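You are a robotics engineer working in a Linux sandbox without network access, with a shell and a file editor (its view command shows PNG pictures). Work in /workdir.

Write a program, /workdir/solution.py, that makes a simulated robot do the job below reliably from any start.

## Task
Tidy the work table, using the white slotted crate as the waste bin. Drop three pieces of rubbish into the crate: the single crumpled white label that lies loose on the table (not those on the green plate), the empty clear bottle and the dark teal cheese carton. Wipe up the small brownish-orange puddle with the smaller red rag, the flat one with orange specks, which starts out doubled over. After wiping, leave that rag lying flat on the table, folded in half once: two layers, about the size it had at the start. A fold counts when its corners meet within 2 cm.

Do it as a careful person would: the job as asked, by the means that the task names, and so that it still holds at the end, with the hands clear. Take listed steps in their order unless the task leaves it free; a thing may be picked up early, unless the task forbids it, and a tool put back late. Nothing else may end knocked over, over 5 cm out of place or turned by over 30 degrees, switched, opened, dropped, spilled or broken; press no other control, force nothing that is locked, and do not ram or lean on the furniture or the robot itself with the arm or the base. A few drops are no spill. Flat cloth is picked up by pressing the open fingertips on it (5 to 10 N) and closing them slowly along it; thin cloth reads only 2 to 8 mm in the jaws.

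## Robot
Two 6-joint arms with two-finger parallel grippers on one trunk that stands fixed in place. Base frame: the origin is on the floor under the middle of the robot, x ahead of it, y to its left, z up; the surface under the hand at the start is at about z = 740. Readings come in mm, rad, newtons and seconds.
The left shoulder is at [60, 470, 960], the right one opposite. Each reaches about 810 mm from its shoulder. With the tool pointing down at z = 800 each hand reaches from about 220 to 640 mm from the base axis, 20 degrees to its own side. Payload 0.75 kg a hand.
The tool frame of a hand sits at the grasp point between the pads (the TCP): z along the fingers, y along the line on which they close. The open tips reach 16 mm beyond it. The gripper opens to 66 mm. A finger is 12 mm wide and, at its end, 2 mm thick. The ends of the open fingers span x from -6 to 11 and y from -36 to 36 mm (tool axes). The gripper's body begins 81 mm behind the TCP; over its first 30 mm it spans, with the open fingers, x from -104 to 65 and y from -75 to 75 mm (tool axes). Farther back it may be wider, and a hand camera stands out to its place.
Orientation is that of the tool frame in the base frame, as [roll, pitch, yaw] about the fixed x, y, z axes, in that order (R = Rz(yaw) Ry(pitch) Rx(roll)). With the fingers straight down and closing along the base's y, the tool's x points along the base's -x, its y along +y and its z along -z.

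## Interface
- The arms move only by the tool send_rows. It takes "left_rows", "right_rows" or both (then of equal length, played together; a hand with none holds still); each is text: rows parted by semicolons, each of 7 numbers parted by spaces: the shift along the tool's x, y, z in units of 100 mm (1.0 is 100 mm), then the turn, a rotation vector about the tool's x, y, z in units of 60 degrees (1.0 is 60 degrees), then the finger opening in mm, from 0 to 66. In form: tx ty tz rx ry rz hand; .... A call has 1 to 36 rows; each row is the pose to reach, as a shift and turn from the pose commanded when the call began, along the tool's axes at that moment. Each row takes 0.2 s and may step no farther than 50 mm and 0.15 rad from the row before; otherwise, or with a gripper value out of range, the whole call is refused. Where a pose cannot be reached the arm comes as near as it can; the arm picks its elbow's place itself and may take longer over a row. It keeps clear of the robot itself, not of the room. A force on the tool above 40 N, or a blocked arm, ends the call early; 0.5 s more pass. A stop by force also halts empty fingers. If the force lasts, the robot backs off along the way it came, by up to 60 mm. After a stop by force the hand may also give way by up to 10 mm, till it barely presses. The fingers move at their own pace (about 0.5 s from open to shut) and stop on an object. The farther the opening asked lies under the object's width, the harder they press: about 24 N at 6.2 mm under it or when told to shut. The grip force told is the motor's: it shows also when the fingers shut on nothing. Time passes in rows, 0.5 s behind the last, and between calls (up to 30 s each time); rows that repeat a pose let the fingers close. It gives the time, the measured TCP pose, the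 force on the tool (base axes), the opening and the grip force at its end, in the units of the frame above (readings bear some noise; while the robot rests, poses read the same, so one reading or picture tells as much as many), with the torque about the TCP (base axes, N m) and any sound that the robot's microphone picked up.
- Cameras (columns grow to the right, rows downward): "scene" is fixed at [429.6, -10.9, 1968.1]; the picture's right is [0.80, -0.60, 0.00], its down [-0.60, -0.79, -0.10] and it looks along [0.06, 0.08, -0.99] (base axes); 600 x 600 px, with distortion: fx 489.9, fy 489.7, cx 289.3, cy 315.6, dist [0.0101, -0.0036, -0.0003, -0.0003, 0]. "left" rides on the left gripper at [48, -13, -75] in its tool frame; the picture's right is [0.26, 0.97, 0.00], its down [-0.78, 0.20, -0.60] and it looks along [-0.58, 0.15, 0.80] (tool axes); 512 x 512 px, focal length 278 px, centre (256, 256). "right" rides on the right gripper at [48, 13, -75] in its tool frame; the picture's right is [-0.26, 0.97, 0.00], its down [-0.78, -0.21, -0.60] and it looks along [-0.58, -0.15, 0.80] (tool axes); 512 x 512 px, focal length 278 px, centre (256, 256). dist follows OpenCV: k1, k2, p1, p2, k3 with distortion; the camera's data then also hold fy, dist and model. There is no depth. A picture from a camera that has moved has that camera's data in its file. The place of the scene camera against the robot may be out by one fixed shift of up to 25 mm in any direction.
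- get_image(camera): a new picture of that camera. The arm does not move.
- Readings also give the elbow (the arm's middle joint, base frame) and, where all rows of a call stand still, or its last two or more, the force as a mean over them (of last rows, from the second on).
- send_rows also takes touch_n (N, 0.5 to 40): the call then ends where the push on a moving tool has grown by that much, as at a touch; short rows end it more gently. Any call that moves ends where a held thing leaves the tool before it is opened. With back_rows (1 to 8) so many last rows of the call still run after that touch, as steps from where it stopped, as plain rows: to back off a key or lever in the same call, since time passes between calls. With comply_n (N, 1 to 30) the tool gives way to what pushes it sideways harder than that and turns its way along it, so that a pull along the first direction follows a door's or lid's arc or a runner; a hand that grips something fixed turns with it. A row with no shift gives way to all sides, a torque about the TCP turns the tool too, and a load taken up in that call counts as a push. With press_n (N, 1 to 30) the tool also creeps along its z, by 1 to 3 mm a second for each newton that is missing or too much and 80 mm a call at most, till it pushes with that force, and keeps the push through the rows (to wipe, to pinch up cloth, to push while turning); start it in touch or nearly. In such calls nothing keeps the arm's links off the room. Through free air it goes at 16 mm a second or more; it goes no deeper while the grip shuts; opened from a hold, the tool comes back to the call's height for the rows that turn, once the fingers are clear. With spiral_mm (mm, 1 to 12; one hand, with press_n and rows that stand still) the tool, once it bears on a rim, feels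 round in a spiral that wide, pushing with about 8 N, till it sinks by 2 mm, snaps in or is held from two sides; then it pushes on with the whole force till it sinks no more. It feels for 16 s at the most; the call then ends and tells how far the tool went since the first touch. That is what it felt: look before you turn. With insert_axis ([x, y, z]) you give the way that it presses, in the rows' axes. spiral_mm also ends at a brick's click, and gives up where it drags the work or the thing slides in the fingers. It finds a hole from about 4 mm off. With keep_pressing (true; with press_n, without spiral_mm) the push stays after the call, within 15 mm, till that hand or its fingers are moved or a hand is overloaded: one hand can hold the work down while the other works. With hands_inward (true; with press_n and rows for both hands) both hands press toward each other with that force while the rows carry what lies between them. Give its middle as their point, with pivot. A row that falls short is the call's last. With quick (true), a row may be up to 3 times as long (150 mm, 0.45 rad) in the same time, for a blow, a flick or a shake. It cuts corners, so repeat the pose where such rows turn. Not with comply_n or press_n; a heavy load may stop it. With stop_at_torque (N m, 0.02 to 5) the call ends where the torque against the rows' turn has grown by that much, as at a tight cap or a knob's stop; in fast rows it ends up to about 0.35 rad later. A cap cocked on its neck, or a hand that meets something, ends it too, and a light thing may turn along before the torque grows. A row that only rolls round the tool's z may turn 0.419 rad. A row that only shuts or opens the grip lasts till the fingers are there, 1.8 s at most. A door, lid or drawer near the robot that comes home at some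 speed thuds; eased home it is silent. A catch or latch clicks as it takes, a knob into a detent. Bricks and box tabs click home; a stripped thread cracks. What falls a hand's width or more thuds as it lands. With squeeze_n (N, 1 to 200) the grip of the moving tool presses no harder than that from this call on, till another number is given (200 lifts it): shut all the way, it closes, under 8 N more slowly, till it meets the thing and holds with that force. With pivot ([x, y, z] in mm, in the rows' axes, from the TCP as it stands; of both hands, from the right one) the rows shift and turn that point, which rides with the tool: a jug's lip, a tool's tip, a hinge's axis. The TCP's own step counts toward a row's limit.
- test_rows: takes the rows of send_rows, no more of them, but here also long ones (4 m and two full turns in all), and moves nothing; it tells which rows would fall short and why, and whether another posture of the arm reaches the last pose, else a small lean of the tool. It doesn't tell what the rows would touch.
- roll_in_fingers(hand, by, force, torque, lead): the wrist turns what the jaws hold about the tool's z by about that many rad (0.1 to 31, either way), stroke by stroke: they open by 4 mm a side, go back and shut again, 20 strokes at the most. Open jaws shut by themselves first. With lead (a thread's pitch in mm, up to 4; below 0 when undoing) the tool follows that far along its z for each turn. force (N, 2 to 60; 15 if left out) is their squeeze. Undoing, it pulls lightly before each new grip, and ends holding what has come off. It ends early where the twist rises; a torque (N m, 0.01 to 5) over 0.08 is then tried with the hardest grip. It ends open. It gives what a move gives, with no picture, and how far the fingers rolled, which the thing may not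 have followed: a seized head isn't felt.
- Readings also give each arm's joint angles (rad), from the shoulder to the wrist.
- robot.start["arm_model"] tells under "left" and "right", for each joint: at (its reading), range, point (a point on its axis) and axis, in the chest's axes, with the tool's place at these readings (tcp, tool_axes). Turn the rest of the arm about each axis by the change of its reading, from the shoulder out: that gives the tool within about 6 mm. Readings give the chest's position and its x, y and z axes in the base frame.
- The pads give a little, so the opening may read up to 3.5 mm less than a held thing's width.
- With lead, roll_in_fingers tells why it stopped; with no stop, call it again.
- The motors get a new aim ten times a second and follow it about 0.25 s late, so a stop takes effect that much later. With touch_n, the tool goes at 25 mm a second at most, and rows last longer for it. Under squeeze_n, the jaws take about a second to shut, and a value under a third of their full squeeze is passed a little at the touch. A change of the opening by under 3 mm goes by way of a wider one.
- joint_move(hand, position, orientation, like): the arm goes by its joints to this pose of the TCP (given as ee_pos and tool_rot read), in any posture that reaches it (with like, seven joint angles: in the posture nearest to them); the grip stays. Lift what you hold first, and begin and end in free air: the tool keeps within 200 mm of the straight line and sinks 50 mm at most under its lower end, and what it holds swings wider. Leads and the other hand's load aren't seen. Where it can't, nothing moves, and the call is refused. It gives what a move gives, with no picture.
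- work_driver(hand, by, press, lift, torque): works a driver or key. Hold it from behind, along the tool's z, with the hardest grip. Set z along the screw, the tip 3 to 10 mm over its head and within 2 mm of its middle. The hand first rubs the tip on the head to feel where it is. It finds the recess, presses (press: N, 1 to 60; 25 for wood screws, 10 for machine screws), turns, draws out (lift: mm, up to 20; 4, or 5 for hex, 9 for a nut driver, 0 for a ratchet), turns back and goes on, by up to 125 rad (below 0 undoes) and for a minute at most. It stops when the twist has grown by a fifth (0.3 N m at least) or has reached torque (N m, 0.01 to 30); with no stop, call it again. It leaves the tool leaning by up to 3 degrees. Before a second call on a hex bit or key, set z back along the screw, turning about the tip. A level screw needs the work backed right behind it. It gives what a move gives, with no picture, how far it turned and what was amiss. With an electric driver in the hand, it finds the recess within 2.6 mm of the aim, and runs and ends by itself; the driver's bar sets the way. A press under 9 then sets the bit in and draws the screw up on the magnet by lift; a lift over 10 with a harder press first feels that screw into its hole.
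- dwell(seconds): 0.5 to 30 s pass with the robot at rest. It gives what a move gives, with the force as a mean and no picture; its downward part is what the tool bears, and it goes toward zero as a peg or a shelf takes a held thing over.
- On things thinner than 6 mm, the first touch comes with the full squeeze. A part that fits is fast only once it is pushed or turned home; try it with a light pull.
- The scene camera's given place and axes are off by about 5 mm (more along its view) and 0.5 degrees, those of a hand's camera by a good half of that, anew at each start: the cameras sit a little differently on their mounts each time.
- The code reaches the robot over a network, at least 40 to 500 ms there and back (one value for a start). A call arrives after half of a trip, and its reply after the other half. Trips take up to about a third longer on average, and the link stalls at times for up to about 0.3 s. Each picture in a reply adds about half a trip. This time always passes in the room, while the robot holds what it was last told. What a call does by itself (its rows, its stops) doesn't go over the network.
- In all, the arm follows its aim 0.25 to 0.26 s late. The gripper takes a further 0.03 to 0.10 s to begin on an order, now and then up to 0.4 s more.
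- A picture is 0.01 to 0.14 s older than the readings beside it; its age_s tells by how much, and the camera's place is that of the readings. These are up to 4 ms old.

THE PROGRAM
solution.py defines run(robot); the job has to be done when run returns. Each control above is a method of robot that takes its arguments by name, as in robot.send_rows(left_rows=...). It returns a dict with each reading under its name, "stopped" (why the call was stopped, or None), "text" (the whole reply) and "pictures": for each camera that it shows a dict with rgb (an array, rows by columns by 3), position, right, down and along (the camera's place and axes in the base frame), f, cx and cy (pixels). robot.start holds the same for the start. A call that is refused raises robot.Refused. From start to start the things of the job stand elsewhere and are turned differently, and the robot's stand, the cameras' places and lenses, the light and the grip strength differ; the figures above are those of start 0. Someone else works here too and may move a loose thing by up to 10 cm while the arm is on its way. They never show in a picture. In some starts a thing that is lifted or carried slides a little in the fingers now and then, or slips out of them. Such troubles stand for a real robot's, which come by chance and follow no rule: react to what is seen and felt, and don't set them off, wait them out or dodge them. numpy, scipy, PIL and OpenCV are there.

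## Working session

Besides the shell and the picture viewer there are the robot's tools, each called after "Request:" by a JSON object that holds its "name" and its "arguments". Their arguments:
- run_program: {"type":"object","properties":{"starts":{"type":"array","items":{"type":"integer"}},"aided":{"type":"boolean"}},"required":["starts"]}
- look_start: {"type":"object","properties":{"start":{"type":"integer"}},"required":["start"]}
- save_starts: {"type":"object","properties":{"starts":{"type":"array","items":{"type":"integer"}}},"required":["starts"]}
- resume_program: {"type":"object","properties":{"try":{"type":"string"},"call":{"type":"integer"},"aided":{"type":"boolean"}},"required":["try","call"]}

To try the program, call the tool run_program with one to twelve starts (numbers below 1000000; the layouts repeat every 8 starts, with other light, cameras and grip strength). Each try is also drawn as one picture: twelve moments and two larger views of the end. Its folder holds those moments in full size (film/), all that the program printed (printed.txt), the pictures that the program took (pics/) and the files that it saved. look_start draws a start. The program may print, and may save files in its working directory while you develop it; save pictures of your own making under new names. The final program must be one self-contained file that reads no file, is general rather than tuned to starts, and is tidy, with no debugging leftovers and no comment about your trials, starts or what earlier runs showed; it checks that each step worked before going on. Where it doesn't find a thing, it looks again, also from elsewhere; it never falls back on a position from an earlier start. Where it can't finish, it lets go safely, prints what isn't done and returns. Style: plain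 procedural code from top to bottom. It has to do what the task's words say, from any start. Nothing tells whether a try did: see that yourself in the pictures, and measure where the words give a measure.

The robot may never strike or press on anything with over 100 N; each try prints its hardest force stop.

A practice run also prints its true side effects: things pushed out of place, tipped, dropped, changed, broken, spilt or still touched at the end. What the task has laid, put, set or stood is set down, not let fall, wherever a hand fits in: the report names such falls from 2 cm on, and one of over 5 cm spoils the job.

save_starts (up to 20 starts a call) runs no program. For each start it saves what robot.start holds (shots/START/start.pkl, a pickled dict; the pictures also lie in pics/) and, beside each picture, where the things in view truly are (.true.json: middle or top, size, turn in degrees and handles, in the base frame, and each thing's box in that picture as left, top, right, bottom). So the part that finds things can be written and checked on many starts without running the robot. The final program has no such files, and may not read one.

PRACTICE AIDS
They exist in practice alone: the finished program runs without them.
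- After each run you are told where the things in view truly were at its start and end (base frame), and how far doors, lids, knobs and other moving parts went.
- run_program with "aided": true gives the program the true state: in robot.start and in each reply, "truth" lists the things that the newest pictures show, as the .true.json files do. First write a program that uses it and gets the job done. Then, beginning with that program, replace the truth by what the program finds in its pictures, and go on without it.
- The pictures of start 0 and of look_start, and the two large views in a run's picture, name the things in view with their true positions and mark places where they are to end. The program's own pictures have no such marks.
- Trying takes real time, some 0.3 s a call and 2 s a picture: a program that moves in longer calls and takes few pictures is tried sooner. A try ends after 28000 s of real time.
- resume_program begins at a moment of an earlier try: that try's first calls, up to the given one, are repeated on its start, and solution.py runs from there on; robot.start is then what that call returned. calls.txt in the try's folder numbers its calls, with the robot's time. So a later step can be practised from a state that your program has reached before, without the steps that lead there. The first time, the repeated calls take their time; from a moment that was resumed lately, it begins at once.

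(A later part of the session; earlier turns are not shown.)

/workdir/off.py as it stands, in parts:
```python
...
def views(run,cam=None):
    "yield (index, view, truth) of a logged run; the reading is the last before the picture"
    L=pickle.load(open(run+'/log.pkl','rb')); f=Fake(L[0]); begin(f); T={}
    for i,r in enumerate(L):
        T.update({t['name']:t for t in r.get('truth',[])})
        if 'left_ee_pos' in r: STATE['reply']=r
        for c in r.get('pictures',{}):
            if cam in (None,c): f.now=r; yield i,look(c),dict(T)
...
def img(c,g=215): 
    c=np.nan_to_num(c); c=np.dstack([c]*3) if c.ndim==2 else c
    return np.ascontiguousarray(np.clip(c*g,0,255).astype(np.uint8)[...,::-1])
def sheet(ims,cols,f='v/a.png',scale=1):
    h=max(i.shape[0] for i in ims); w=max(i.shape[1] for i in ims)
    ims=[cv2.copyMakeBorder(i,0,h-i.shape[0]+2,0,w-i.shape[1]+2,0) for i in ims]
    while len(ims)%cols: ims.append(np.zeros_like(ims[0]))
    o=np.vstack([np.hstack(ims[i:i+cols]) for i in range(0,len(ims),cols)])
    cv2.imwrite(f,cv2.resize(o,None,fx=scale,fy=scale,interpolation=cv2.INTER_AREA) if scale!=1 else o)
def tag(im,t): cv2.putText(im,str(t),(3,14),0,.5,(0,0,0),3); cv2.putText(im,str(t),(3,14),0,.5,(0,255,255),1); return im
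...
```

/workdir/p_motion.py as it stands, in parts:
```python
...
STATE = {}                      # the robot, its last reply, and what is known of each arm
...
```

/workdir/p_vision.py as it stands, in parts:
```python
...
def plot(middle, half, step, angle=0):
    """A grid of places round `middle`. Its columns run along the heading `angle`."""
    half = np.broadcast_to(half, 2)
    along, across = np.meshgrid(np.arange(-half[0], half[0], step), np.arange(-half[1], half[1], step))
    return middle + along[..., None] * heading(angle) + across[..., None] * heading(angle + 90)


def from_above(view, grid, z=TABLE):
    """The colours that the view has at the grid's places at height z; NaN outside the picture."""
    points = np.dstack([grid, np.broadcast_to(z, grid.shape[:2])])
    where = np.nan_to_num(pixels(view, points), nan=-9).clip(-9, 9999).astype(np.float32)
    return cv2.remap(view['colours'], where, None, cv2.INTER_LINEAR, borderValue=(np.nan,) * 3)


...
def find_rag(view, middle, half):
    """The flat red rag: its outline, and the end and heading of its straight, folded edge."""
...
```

Request:
{"name": "run_program", "arguments": {"starts": [0,1,3,5], "aided": true}}

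```text
start 0: the program ran to its end; ended at 72 s after 51 calls; force stops 0; side effects: none; picture: runs/019_start0/film.png
truly, at the start (base frame, mm): crumpled label middle [360.0, 200.0, 742.0], its own corners [[342.0, 220.0, 740.0], [338.0, 184.0, 742.0], [378.0, 180.0, 742.0], [382.0, 216.0, 740.0]], 100% lying open; slotted crate middle [785.0, 331.0, 812.0], turned -6.0 degrees; empty bottle middle [432.0, 248.0, 817.0], turned -44.0 degrees; cheese carton middle [320.0, 100.0, 757.0], turned -90.0 degrees; small rag middle [380.0, -20.0, 742.0], its own corners [[278.0, -24.0, 740.0], [300.0, -20.0, 743.0], [465.0, -64.0, 744.0], [446.0, -92.0, 740.0]], 69% lying open; white work table top [588.0, -83.0, 740.0], turned -90.0 degrees; bottle cap middle [432.0, 248.0, 888.0], turned -44.0 degrees; paper label middle [542.0, -141.0, 751.0], its own corners [[557.0, -165.0, 745.0], [565.0, -126.0, 748.0], [528.0, -119.0, 762.0], [518.0, -157.0, 753.0]], 100% lying open; paper label middle [526.0, -175.0, 750.0], its own corners [[505.0, -192.0, 756.0], [510.0, -152.0, 756.0], [548.0, -157.0, 746.0], [543.0, -197.0, 745.0]], 100% lying open; paper label middle [540.0, -151.0, 751.0], its own corners [[516.0, -141.0, 761.0], [552.0, -126.0, 752.0], [566.0, -162.0, 746.0], [528.0, -177.0, 749.0]], 100% lying open; glue cap middle [461.0, -271.0, 753.0], turned -56.0 degrees; paper label middle [537.0, -206.0, 748.0], its own corners [[516.0, -188.0, 753.0], [520.0, -228.0, 753.0], [559.0, -223.0, 746.0], [554.0, -184.0, 743.0]], 100% lying open; paper label middle [581.0, -115.0, 750.0], its own corners [[608.0, -107.0, 750.0], [573.0, -89.0, 759.0], [554.0, -123.0, 751.0], [589.0, -141.0, 743.0]], 100% lying open; bottle cap middle [690.0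, -64.0, 888.0], turned -94.0 degrees; paper label middle [585.0, -125.0, 749.0], its own corners [[605.0, -106.0, 751.0], [604.0, -145.0, 744.0], [564.0, -144.0, 746.0], [566.0, -105.0, 754.0]], 100% lying open; paper label middle [554.0, -193.0, 745.0], its own corners [[566.0, -219.0, 744.0], [529.0, -205.0, 750.0], [543.0, -167.0, 746.0], [580.0, -182.0, 743.0]], 100% lying open
truly, at the end (base frame, mm): crumpled label middle [360.0, 200.0, 742.0], its own corners [[342.0, 220.0, 740.0], [338.0, 184.0, 742.0], [378.0, 180.0, 742.0], [382.0, 216.0, 740.0]], 100% lying open; slotted crate middle [785.0, 331.0, 812.0], turned -6.0 degrees; empty bottle middle [432.0, 248.0, 817.0], turned -44.0 degrees; cheese carton middle [320.0, 100.0, 757.0], turned -90.0 degrees; small rag middle [314.0, -204.0, 744.0], its own corners [[216.0, -194.0, 740.0], [238.0, -195.0, 744.0], [373.0, -279.0, 747.0], [377.0, -271.0, 740.0]], 57% lying open; white work table top [588.0, -83.0, 740.0], turned -90.0 degrees; glue cap middle [461.0, -271.0, 753.0], turned -56.0 degrees; paper label middle [526.0, -175.0, 750.0], its own corners [[505.0, -192.0, 756.0], [510.0, -152.0, 756.0], [548.0, -157.0, 746.0], [543.0, -197.0, 745.0]], 100% lying open; paper label middle [537.0, -206.0, 748.0], its own corners [[516.0, -188.0, 753.0], [520.0, -228.0, 753.0], [559.0, -223.0, 746.0], [554.0, -184.0, 743.0]], 100% lying open; paper label middle [540.0, -151.0, 751.0], its own corners [[516.0, -141.0, 761.0], [552.0, -126.0, 752.0], [566.0, -162.0, 746.0], [528.0, -177.0, 749.0]], 100% lying open; paper label middle [542.0, -141.0, 751.0], its own corners [[557.0, -165.0, 745.0], [565.0, -126.0, 748.0], [528.0, -119.0, 762.0], [518.0, -157.0, 753.0]], 100% lying open; paper label middle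 [545.0, -218.0, 748.0], its own corners [[521.0, -204.0, 751.0], [531.0, -242.0, 753.0], [569.0, -233.0, 746.0], [559.0, -194.0, 745.0]], 100% lying open; paper label middle [553.0, -232.0, 749.0], its own corners [[565.0, -207.0, 746.0], [528.0, -219.0, 752.0], [542.0, -256.0, 757.0], [578.0, -244.0, 746.0]], 100% lying open; paper label middle [554.0, -193.0, 745.0], its own corners [[566.0, -219.0, 744.0], [529.0, -205.0, 750.0], [543.0, -167.0, 746.0], [580.0, -182.0, 743.0]], 100% lying open; paper label middle [556.0, -237.0, 748.0], its own corners [[583.0, -243.0, 744.0], [562.0, -210.0, 743.0], [529.0, -231.0, 751.0], [551.0, -265.0, 753.0]], 100% lying open; paper label middle [565.0, -163.0, 745.0], its own corners [[575.0, -189.0, 744.0], [591.0, -152.0, 744.0], [554.0, -137.0, 749.0], [539.0, -174.0, 748.0]], 100% lying open
True [-0.6 -0.7 -0. ] [-3.6  2.6 -0.6]
land [ 5. -5.] [ 7.  -2.5] err [-1.7 -0.3] z 758.5
wiped 10,55,0 31,47,3 201,60,4 188,90,0 gaps 23 33 top 751 0.68 tcp 115 72 758 g 29.7 o 215 -140 a -10
seen 10,55,0 31,48,3 201,59,4 187,90,0 gaps 22 34 top 751 0.68 tcp 96 37 962 g 66.0 o 216 -139 a -12
land [ 9.  -4.5] [11. -3.] err [-1.2 -0. ] z 758.8
pinch near 21,-8,3 far 17,-37,9 gaps 22 42 top 753 c0 1,-2,0 c3 -2,3,0 z 758 g 1.5
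lift near 21,-8,3 far 17,-38,21 gaps 22 46 top 761 c0 1,-2,0 c3 -2,4,0 z 770 g 1.5
0,15 near 21,-6,3 far 17,-22,18 gaps 22 33 top 759 c0 1,-2,0 c3 -2,4,0 z 767 g 1.5
0,28 near 22,-6,4 far 15,-10,18 gaps 23 25 top 764 c0 1,-2,0 c3 -2,4,0 z 767 g 1.5
-8,30 near 21,-5,4 far 8,-7,18 gaps 22 21 top 761 c0 1,-2,0 c3 -2,4,0 z 767 g 1.5
-8,36 near 22,-4,4 far 7,-2,18 gaps 22 19 top 763 c0 1,-2,0 c3 -2,4,0 z 767 g 1.5
free near 22,-4,4 far -2,9,7 gaps 22 11 top 761 c0 1,-2,0 c3 -2,4,0 z 813 g 21.0
end near 22,-4,4 far -2,9,7 gaps 22 11 top 761 c0 1,-2,0 c3 -2,4,0 z 963 g 66.0

start 1: the program crashed; ended at 21 s after 13 calls; force stops 0; side effects: none; picture: runs/019_start1/film.png
truly, at the start (base frame, mm): crumpled label middle [360.0, 250.0, 742.0], its own corners [[342.0, 270.0, 740.0], [338.0, 234.0, 742.0], [378.0, 230.0, 742.0], [382.0, 266.0, 740.0]], 100% lying open; slotted crate middle [785.0, 295.0, 812.0], turned -91.0 degrees; empty bottle middle [426.0, 203.0, 817.0], turned -29.0 degrees; cheese carton middle [320.0, 150.0, 757.0], turned -90.0 degrees; small rag middle [380.0, 30.0, 742.0], its own corners [[278.0, 26.0, 740.0], [300.0, 30.0, 743.0], [465.0, -14.0, 744.0], [446.0, -42.0, 740.0]], 69% lying open; white work table top [588.0, -33.0, 740.0], turned -90.0 degrees; bottle cap middle [426.0, 203.0, 888.0], turned -29.0 degrees; paper label middle [526.0, -125.0, 750.0], its own corners [[505.0, -142.0, 756.0], [510.0, -102.0, 756.0], [548.0, -107.0, 746.0], [543.0, -147.0, 745.0]], 100% lying open; glue cap middle [461.0, -221.0, 753.0], turned -56.0 degrees; paper label middle [542.0, -91.0, 751.0], its own corners [[557.0, -115.0, 745.0], [565.0, -76.0, 748.0], [528.0, -69.0, 762.0], [518.0, -107.0, 753.0]], 100% lying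 open; paper label middle [540.0, -101.0, 751.0], its own corners [[516.0, -91.0, 761.0], [552.0, -76.0, 752.0], [566.0, -112.0, 746.0], [528.0, -127.0, 749.0]], 100% lying open; paper label middle [537.0, -156.0, 748.0], its own corners [[516.0, -138.0, 753.0], [520.0, -178.0, 753.0], [559.0, -173.0, 746.0], [554.0, -134.0, 743.0]], 100% lying open; paper label middle [565.0, -113.0, 745.0], its own corners [[575.0, -139.0, 744.0], [591.0, -102.0, 744.0], [554.0, -87.0, 749.0], [539.0, -124.0, 748.0]], 100% lying open; paper label middle [581.0, -65.0, 750.0], its own corners [[608.0, -57.0, 750.0], [573.0, -39.0, 759.0], [554.0, -73.0, 751.0], [589.0, -91.0, 743.0]], 100% lying open; paper label middle [545.0, -168.0, 748.0], its own corners [[521.0, -154.0, 751.0], [531.0, -192.0, 753.0], [569.0, -183.0, 746.0], [559.0, -144.0, 745.0]], 100% lying open; paper label middle [554.0, -143.0, 745.0], its own corners [[566.0, -169.0, 744.0], [529.0, -155.0, 750.0], [543.0, -117.0, 746.0], [580.0, -132.0, 743.0]], 100% lying open
truly, at the end (base frame, mm): crumpled label middle [360.0, 250.0, 742.0], its own corners [[342.0, 270.0, 740.0], [338.0, 234.0, 742.0], [378.0, 230.0, 742.0], [382.0, 266.0, 740.0]], 100% lying open; slotted crate middle [785.0, 295.0, 812.0], turned -91.0 degrees; empty bottle middle [426.0, 203.0, 817.0], turned -29.0 degrees; cheese carton middle [320.0, 150.0, 757.0], turned -90.0 degrees; small rag middle [380.0, 30.0, 742.0], its own corners [[278.0, 26.0, 740.0], [300.0, 30.0, 743.0], [465.0, -14.0, 744.0], [446.0, -42.0, 740.0]], 69% lying open; white work table top [588.0, -33.0, 740.0], turned -90.0 degrees; paper label middle [542.0, -91.0, 751.0], its own corners [[557.0, -115.0, 745.0], [565.0, -76.0, 748.0], [528.0, -69.0, 762.0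], [518.0, -107.0, 753.0]], 100% lying open; paper label middle [540.0, -101.0, 751.0], its own corners [[516.0, -91.0, 761.0], [552.0, -76.0, 752.0], [566.0, -112.0, 746.0], [528.0, -127.0, 749.0]], 100% lying open; paper label middle [526.0, -125.0, 750.0], its own corners [[505.0, -142.0, 756.0], [510.0, -102.0, 756.0], [548.0, -107.0, 746.0], [543.0, -147.0, 745.0]], 100% lying open; paper label middle [581.0, -65.0, 750.0], its own corners [[608.0, -57.0, 750.0], [573.0, -39.0, 759.0], [554.0, -73.0, 751.0], [589.0, -91.0, 743.0]], 100% lying open; paper label middle [565.0, -113.0, 745.0], its own corners [[575.0, -139.0, 744.0], [591.0, -102.0, 744.0], [554.0, -87.0, 749.0], [539.0, -124.0, 748.0]], 100% lying open; paper label middle [585.0, -75.0, 749.0], its own corners [[605.0, -56.0, 751.0], [604.0, -95.0, 744.0], [564.0, -94.0, 746.0], [566.0, -55.0, 754.0]], 100% lying open; paper label middle [537.0, -156.0, 748.0], its own corners [[516.0, -138.0, 753.0], [520.0, -178.0, 753.0], [559.0, -173.0, 746.0], [554.0, -134.0, 743.0]], 100% lying open; paper label middle [567.0, -119.0, 746.0], its own corners [[545.0, -137.0, 746.0], [585.0, -141.0, 744.0], [589.0, -101.0, 745.0], [549.0, -98.0, 749.0]], 100% lying open; paper label middle [554.0, -143.0, 745.0], its own corners [[566.0, -169.0, 744.0], [529.0, -155.0, 750.0], [543.0, -117.0, 746.0], [580.0, -132.0, 743.0]], 100% lying open; glue cap middle [461.0, -221.0, 753.0], turned -56.0 degrees
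False [0. 0. 0.] [-1.7 -0.7  3.6]
Traceback (most recent call last):
  File "solution.py", line 486, in run
    begin(Spy(robot)); test(which(robot) if robot.start['pictures'].get('scene') else -1)
                       ~~~~^^^^^^^^^^^^^^^^^^^^^^^^^^^^^^^^^^^^^^^^^^^^^^^^^^^^^^^^^^^^^^
  File "solution.py", line 529, in test
    v,r=see(h,r); p=at(r,111,74); land(h,v,p,tips_on(p,TABLE,r['angle']+90),{0:30,3:30,1:12,5:12}[k],4,6)
                                  ~~~~^^^^^^^^^^^^^^^^^^^^^^^^^^^^^^^^^^^^^^^^^^^^^^^^^^^^^^^^^^^^^^^^^^^
  File "solution.py", line 511, in land
    Q=shifted(P,dr if i==0 else cor); come_down(h,Q,18); press(h,n); d=drift(v,look(h),p); err=P[:2,3]+d-place(h)[:2]
  File "solution.py", line 60, in shifted
    return make_pose(pose[:3, 3] + [xy[0], xy[1], z], pose[:3, :3])
                                    ~~^^^
TypeError: 'NoneType' object is not subscriptable

start 3: the program ran to its end; ended at 80 s after 50 calls; force stops 0; side effects: none; picture: runs/019_start3/film.png
truly, at the start (base frame, mm): crumpled label middle [360.0, 200.0, 742.0], its own corners [[342.0, 220.0, 740.0], [338.0, 184.0, 742.0], [378.0, 180.0, 742.0], [382.0, 216.0, 740.0]], 100% lying open; slotted crate middle [751.0, 328.0, 812.0], turned -99.0 degrees; empty bottle middle [443.0, 228.0, 817.0], turned -32.0 degrees; cheese carton middle [320.0, 100.0, 757.0], turned -90.0 degrees; small rag middle [380.0, -20.0, 742.0], its own corners [[278.0, -24.0, 740.0], [300.0, -20.0, 743.0], [465.0, -64.0, 744.0], [446.0, -92.0, 740.0]], 69% lying open; white work table top [588.0, -83.0, 740.0], turned -90.0 degrees; bottle cap middle [443.0, 228.0, 888.0], turned -32.0 degrees; paper label middle [526.0, -175.0, 750.0], its own corners [[505.0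, -192.0, 756.0], [510.0, -152.0, 756.0], [548.0, -157.0, 746.0], [543.0, -197.0, 745.0]], 100% lying open; paper label middle [542.0, -141.0, 751.0], its own corners [[557.0, -165.0, 745.0], [565.0, -126.0, 748.0], [528.0, -119.0, 762.0], [518.0, -157.0, 753.0]], 100% lying open; paper label middle [540.0, -151.0, 751.0], its own corners [[516.0, -141.0, 761.0], [552.0, -126.0, 752.0], [566.0, -162.0, 746.0], [528.0, -177.0, 749.0]], 100% lying open; glue cap middle [461.0, -271.0, 753.0], turned -56.0 degrees; paper label middle [537.0, -206.0, 748.0], its own corners [[516.0, -188.0, 753.0], [520.0, -228.0, 753.0], [559.0, -223.0, 746.0], [554.0, -184.0, 743.0]], 100% lying open; paper label middle [581.0, -115.0, 750.0], its own corners [[608.0, -107.0, 750.0], [573.0, -89.0, 759.0], [554.0, -123.0, 751.0], [589.0, -141.0, 743.0]], 100% lying open; paper label middle [565.0, -163.0, 745.0], its own corners [[575.0, -189.0, 744.0], [591.0, -152.0, 744.0], [554.0, -137.0, 749.0], [539.0, -174.0, 748.0]], 100% lying open; paper label middle [554.0, -193.0, 745.0], its own corners [[566.0, -219.0, 744.0], [529.0, -205.0, 750.0], [543.0, -167.0, 746.0], [580.0, -182.0, 743.0]], 100% lying open; paper label middle [545.0, -218.0, 748.0], its own corners [[521.0, -204.0, 751.0], [531.0, -242.0, 753.0], [569.0, -233.0, 746.0], [559.0, -194.0, 745.0]], 100% lying open
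truly, at the end (base frame, mm): crumpled label middle [360.0, 200.0, 742.0], its own corners [[342.0, 220.0, 740.0], [338.0, 184.0, 742.0], [378.0, 180.0, 742.0], [382.0, 216.0, 740.0]], 100% lying open; slotted crate middle [751.0, 328.0, 812.0], turned -99.0 degrees; empty bottle middle [443.0, 228.0, 817.0], turned -32.0 degrees; cheese carton middle [320.0, 100.0, 757.0], turned -90.0 degrees; small rag middle [322.0, -207.0, 743.0], its own corners [[223.0, -200.0, 740.0], [245.0, -211.0, 744.0], [391.0, -273.0, 744.0], [386.0, -274.0, 740.0]], 59% lying open; white work table top [588.0, -83.0, 740.0], turned -90.0 degrees; glue cap middle [461.0, -271.0, 753.0], turned -56.0 degrees; paper label middle [526.0, -175.0, 750.0], its own corners [[505.0, -192.0, 756.0], [510.0, -152.0, 756.0], [548.0, -157.0, 746.0], [543.0, -197.0, 745.0]], 100% lying open; paper label middle [537.0, -206.0, 748.0], its own corners [[516.0, -188.0, 753.0], [520.0, -228.0, 753.0], [559.0, -223.0, 746.0], [554.0, -184.0, 743.0]], 100% lying open; paper label middle [540.0, -151.0, 751.0], its own corners [[516.0, -141.0, 761.0], [552.0, -126.0, 752.0], [566.0, -162.0, 746.0], [528.0, -177.0, 749.0]], 100% lying open; paper label middle [542.0, -141.0, 751.0], its own corners [[557.0, -165.0, 745.0], [565.0, -126.0, 748.0], [528.0, -119.0, 762.0], [518.0, -157.0, 753.0]], 100% lying open; paper label middle [545.0, -218.0, 748.0], its own corners [[521.0, -204.0, 751.0], [531.0, -242.0, 753.0], [569.0, -233.0, 746.0], [559.0, -194.0, 745.0]], 100% lying open; paper label middle [553.0, -232.0, 749.0], its own corners [[565.0, -207.0, 746.0], [528.0, -219.0, 752.0], [542.0, -256.0, 757.0], [578.0, -244.0, 746.0]], 100% lying open; paper label middle [554.0, -193.0, 745.0], its own corners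 [[566.0, -219.0, 744.0], [529.0, -205.0, 750.0], [543.0, -167.0, 746.0], [580.0, -182.0, 743.0]], 100% lying open; paper label middle [556.0, -237.0, 748.0], its own corners [[583.0, -243.0, 744.0], [562.0, -210.0, 743.0], [529.0, -231.0, 751.0], [551.0, -265.0, 753.0]], 100% lying open; paper label middle [565.0, -163.0, 745.0], its own corners [[575.0, -189.0, 744.0], [591.0, -152.0, 744.0], [554.0, -137.0, 749.0], [539.0, -174.0, 748.0]], 100% lying open
True [-1.9 -2.4 -0. ] [-5.  -1.6  3.2]
land [ 7.5 -7.5] [ 9.5 -4.5] err [-1.4 -0.4] z 760.8
wiped 10,55,0 30,48,3 200,59,4 188,90,0 gaps 22 34 top 751 0.69 tcp 120 73 759 g 30.2 o 221 -145 a -10
seen 11,55,0 31,46,3 200,60,4 187,90,0 gaps 23 33 top 751 0.67 tcp 96 38 960 g 66.1 o 221 -146 a -10
land [ 3.5 -8. ] [ 4.5 -7. ] err [-2.  -0.7] z 759.5
pinch near 21,-6,3 far 12,-26,4 gaps 22 29 top 761 c0 0,-4,0 c3 -2,4,0 z 759 g 1.7
lift near 22,-3,3 far 10,-26,4 gaps 22 29 top 758 c0 0,-4,0 c3 -2,4,0 z 770 g 1.7
0,12 near 23,3,3 far 16,-22,4 gaps 23 28 top 763 c0 0,-4,0 c3 -2,4,0 z 765 g 1.7
0,24 near 25,2,4 far 18,-17,4 gaps 25 25 top 765 c0 0,-4,0 c3 -2,4,0 z 767 g 1.7
-8,24 near 24,4,4 far 7,-7,3 gaps 25 10 top 767 c0 0,-4,0 c3 -2,4,1 z 769 g 1.7
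-14,26 near 24,7,3 far -1,-5,3 gaps 25 6 top 767 c0 0,-3,0 c3 -2,4,1 z 768 g 1.7
free near 24,7,4 far 5,-2,4 gaps 25 6 top 755 c0 0,-3,0 c3 -1,4,0 z 814 g 20.6
end near 24,7,4 far 5,-2,4 gaps 25 6 top 755 c0 0,-3,0 c3 -1,4,0 z 962 g 65.5

start 5: the program ran to its end; ended at 68 s after 48 calls; force stops 0; side effects: none; picture: runs/019_start5/film.png
truly, at the start (base frame, mm): crumpled label middle [360.0, 200.0, 742.0], its own corners [[342.0, 220.0, 740.0], [338.0, 183.0, 742.0], [378.0, 180.0, 742.0], [382.0, 216.0, 740.0]], 100% lying open; slotted crate middle [708.0, 359.0, 812.0], turned -61.0 degrees; empty bottle middle [521.0, 8.0, 817.0], turned 78.0 degrees; cheese carton middle [320.0, 100.0, 757.0], turned -90.0 degrees; small rag middle [380.0, -20.0, 742.0], its own corners [[278.0, -24.0, 740.0], [300.0, -20.0, 743.0], [465.0, -64.0, 744.0], [446.0, -92.0, 740.0]], 69% lying open; white work table top [587.0, -84.0, 740.0], turned -90.0 degrees; bottle cap middle [521.0, 8.0, 888.0], turned 78.0 degrees; paper label middle [526.0, -175.0, 750.0], its own corners [[505.0, -192.0, 756.0], [510.0, -153.0, 756.0], [548.0, -157.0, 746.0], [543.0, -197.0, 745.0]], 100% lying open; paper label middle [542.0, -142.0, 751.0], its own corners [[557.0, -165.0, 745.0], [565.0, -126.0, 748.0], [528.0, -120.0, 762.0], [518.0, -157.0, 753.0]], 100% lying open; paper label middle [540.0, -152.0, 751.0], its own corners [[516.0, -141.0, 761.0], [552.0, -126.0, 752.0], [566.0, -163.0, 746.0], [528.0, -177.0, 749.0]], 100% lying open; glue cap middle [461.0, -271.0, 753.0], turned -57.0 degrees; paper label middle [537.0, -206.0, 748.0], its own corners [[516.0, -188.0, 753.0], [520.0, -228.0, 753.0], [559.0, -224.0, 746.0], [554.0, -184.0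, 743.0]], 100% lying open; paper label middle [581.0, -115.0, 750.0], its own corners [[608.0, -107.0, 750.0], [573.0, -89.0, 759.0], [554.0, -123.0, 751.0], [589.0, -141.0, 743.0]], 100% lying open; paper label middle [565.0, -163.0, 745.0], its own corners [[575.0, -189.0, 744.0], [591.0, -152.0, 744.0], [554.0, -137.0, 749.0], [539.0, -174.0, 748.0]], 100% lying open; bottle cap middle [690.0, -64.0, 888.0], turned -94.0 degrees; paper label middle [554.0, -193.0, 745.0], its own corners [[566.0, -219.0, 744.0], [529.0, -205.0, 750.0], [543.0, -168.0, 746.0], [580.0, -182.0, 743.0]], 100% lying open
truly, at the end (base frame, mm): crumpled label middle [360.0, 200.0, 742.0], its own corners [[342.0, 220.0, 740.0], [338.0, 183.0, 742.0], [378.0, 180.0, 742.0], [382.0, 216.0, 740.0]], 100% lying open; slotted crate middle [708.0, 359.0, 812.0], turned -61.0 degrees; empty bottle middle [521.0, 8.0, 817.0], turned 78.0 degrees; cheese carton middle [320.0, 100.0, 757.0], turned -90.0 degrees; small rag middle [313.0, -203.0, 743.0], its own corners [[216.0, -192.0, 740.0], [228.0, -188.0, 743.0], [367.0, -278.0, 744.0], [378.0, -272.0, 740.0]], 60% lying open; white work table top [587.0, -84.0, 740.0], turned -90.0 degrees; glue cap middle [461.0, -271.0, 753.0], turned -57.0 degrees; bottle cap middle [521.0, 8.0, 888.0], turned 78.0 degrees; paper label middle [526.0, -175.0, 750.0], its own corners [[505.0, -192.0, 756.0], [510.0, -153.0, 756.0], [548.0, -157.0, 746.0], [543.0, -197.0, 745.0]], 100% lying open; paper label middle [537.0, -206.0, 748.0], its own corners [[516.0, -188.0, 753.0], [520.0, -228.0, 753.0], [559.0, -224.0, 746.0], [554.0, -184.0, 743.0]], 100% lying open; paper label middle [540.0, -152.0, 751.0], its own corners [[516.0, -141.0, 761.0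], [552.0, -126.0, 752.0], [566.0, -163.0, 746.0], [528.0, -177.0, 749.0]], 100% lying open; paper label middle [542.0, -142.0, 751.0], its own corners [[557.0, -165.0, 745.0], [565.0, -126.0, 748.0], [528.0, -120.0, 762.0], [518.0, -157.0, 753.0]], 100% lying open; paper label middle [545.0, -219.0, 748.0], its own corners [[521.0, -204.0, 751.0], [531.0, -243.0, 753.0], [569.0, -233.0, 746.0], [559.0, -194.0, 745.0]], 100% lying open; paper label middle [553.0, -232.0, 749.0], its own corners [[565.0, -207.0, 746.0], [528.0, -219.0, 752.0], [542.0, -256.0, 757.0], [578.0, -245.0, 746.0]], 100% lying open; paper label middle [554.0, -193.0, 745.0], its own corners [[566.0, -219.0, 744.0], [529.0, -205.0, 750.0], [543.0, -168.0, 746.0], [580.0, -182.0, 743.0]], 100% lying open; paper label middle [556.0, -237.0, 748.0], its own corners [[583.0, -244.0, 744.0], [562.0, -210.0, 743.0], [529.0, -231.0, 751.0], [551.0, -265.0, 753.0]], 100% lying open
True [-0.7 -0.8 -0. ] [-6.4  2.5  2.4]
land [ 9.5 -5. ] [12.  -2.5] err [-0.9 -0.5] z 757.9
wiped 10,55,0 31,47,3 201,59,4 187,90,0 gaps 23 34 top 751 0.68 tcp 119 74 757 g 12.1 o 215 -141 a -10
seen 11,55,0 32,47,3 201,59,4 187,90,0 gaps 24 34 top 751 0.68 tcp 96 42 962 g 66.0 o 215 -140 a -12
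land [ 8.5 -3.5] [ 8.5 -2.5] err [-3.2 -1. ] z 758.2
pinch near 24,0,3 far 5,-23,2 gaps 24 23 top 753 c0 1,-5,0 c3 0,4,0 z 758 g 1.5
lift near 25,1,3 far 2,-22,5 gaps 25 23 top 759 c0 1,-5,0 c3 0,4,0 z 769 g 1.5
-6,10 near 18,0,3 far -6,-8,4 gaps 19 11 top 759 c0 1,-5,0 c3 0,4,0 z 765 g 1.5
-12,20 near 13,1,3 far -13,4,3 gaps 13 14 top 763 c0 1,-5,0 c3 0,4,1 z 767 g 1.5
-16,22 near 10,1,3 far -17,7,3 gaps 11 18 top 765 c0 1,-5,0 c3 0,4,1 z 767 g 1.5
free near 11,-6,3 far -9,8,4 gaps 13 13 top 757 c0 1,-5,0 c3 0,4,0 z 816 g 20.5
end near 11,-6,3 far -9,8,4 gaps 13 13 top 757 c0 1,-5,0 c3 0,4,0 z 963 g 66.0
```

```bash
cd /workdir
cat > t8.py <<'E'
from off import *
out=[]
vs=[v for i,v,T in views('runs/019_start1','right')]
print(STATE['white'])
for j in range(len(vs)): out.append(tag(cv2.resize(img(vs[j]['colours']),(300,300),interpolation=cv2.INTER_AREA),f'1/{j}'))
for s in (0,3,5):
    vs=[v for i,v,T in views(f'runs/019_start{s}','right')]
    for j in (-4,-3,-2): out.append(tag(cv2.resize(img(vs[j]['colours'][:340,86:426]),(300,300),interpolation=cv2.INTER_AREA),f'{s}/{j}'))
    r=find_rag(vs[-1],[320,-200],200); c=from_above(vs[-1],plot(r['origin']+107*r['along']+40*r['across'],[120,60],.4,r['angle']),743); c=img(c*1.25); out+= [c[:,:300].copy(),c[:,300:].copy()]
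sheet(out,5)
E
python3 t8.py
```

```text
{'right': array([193., 191., 196.], dtype=float32)}
```

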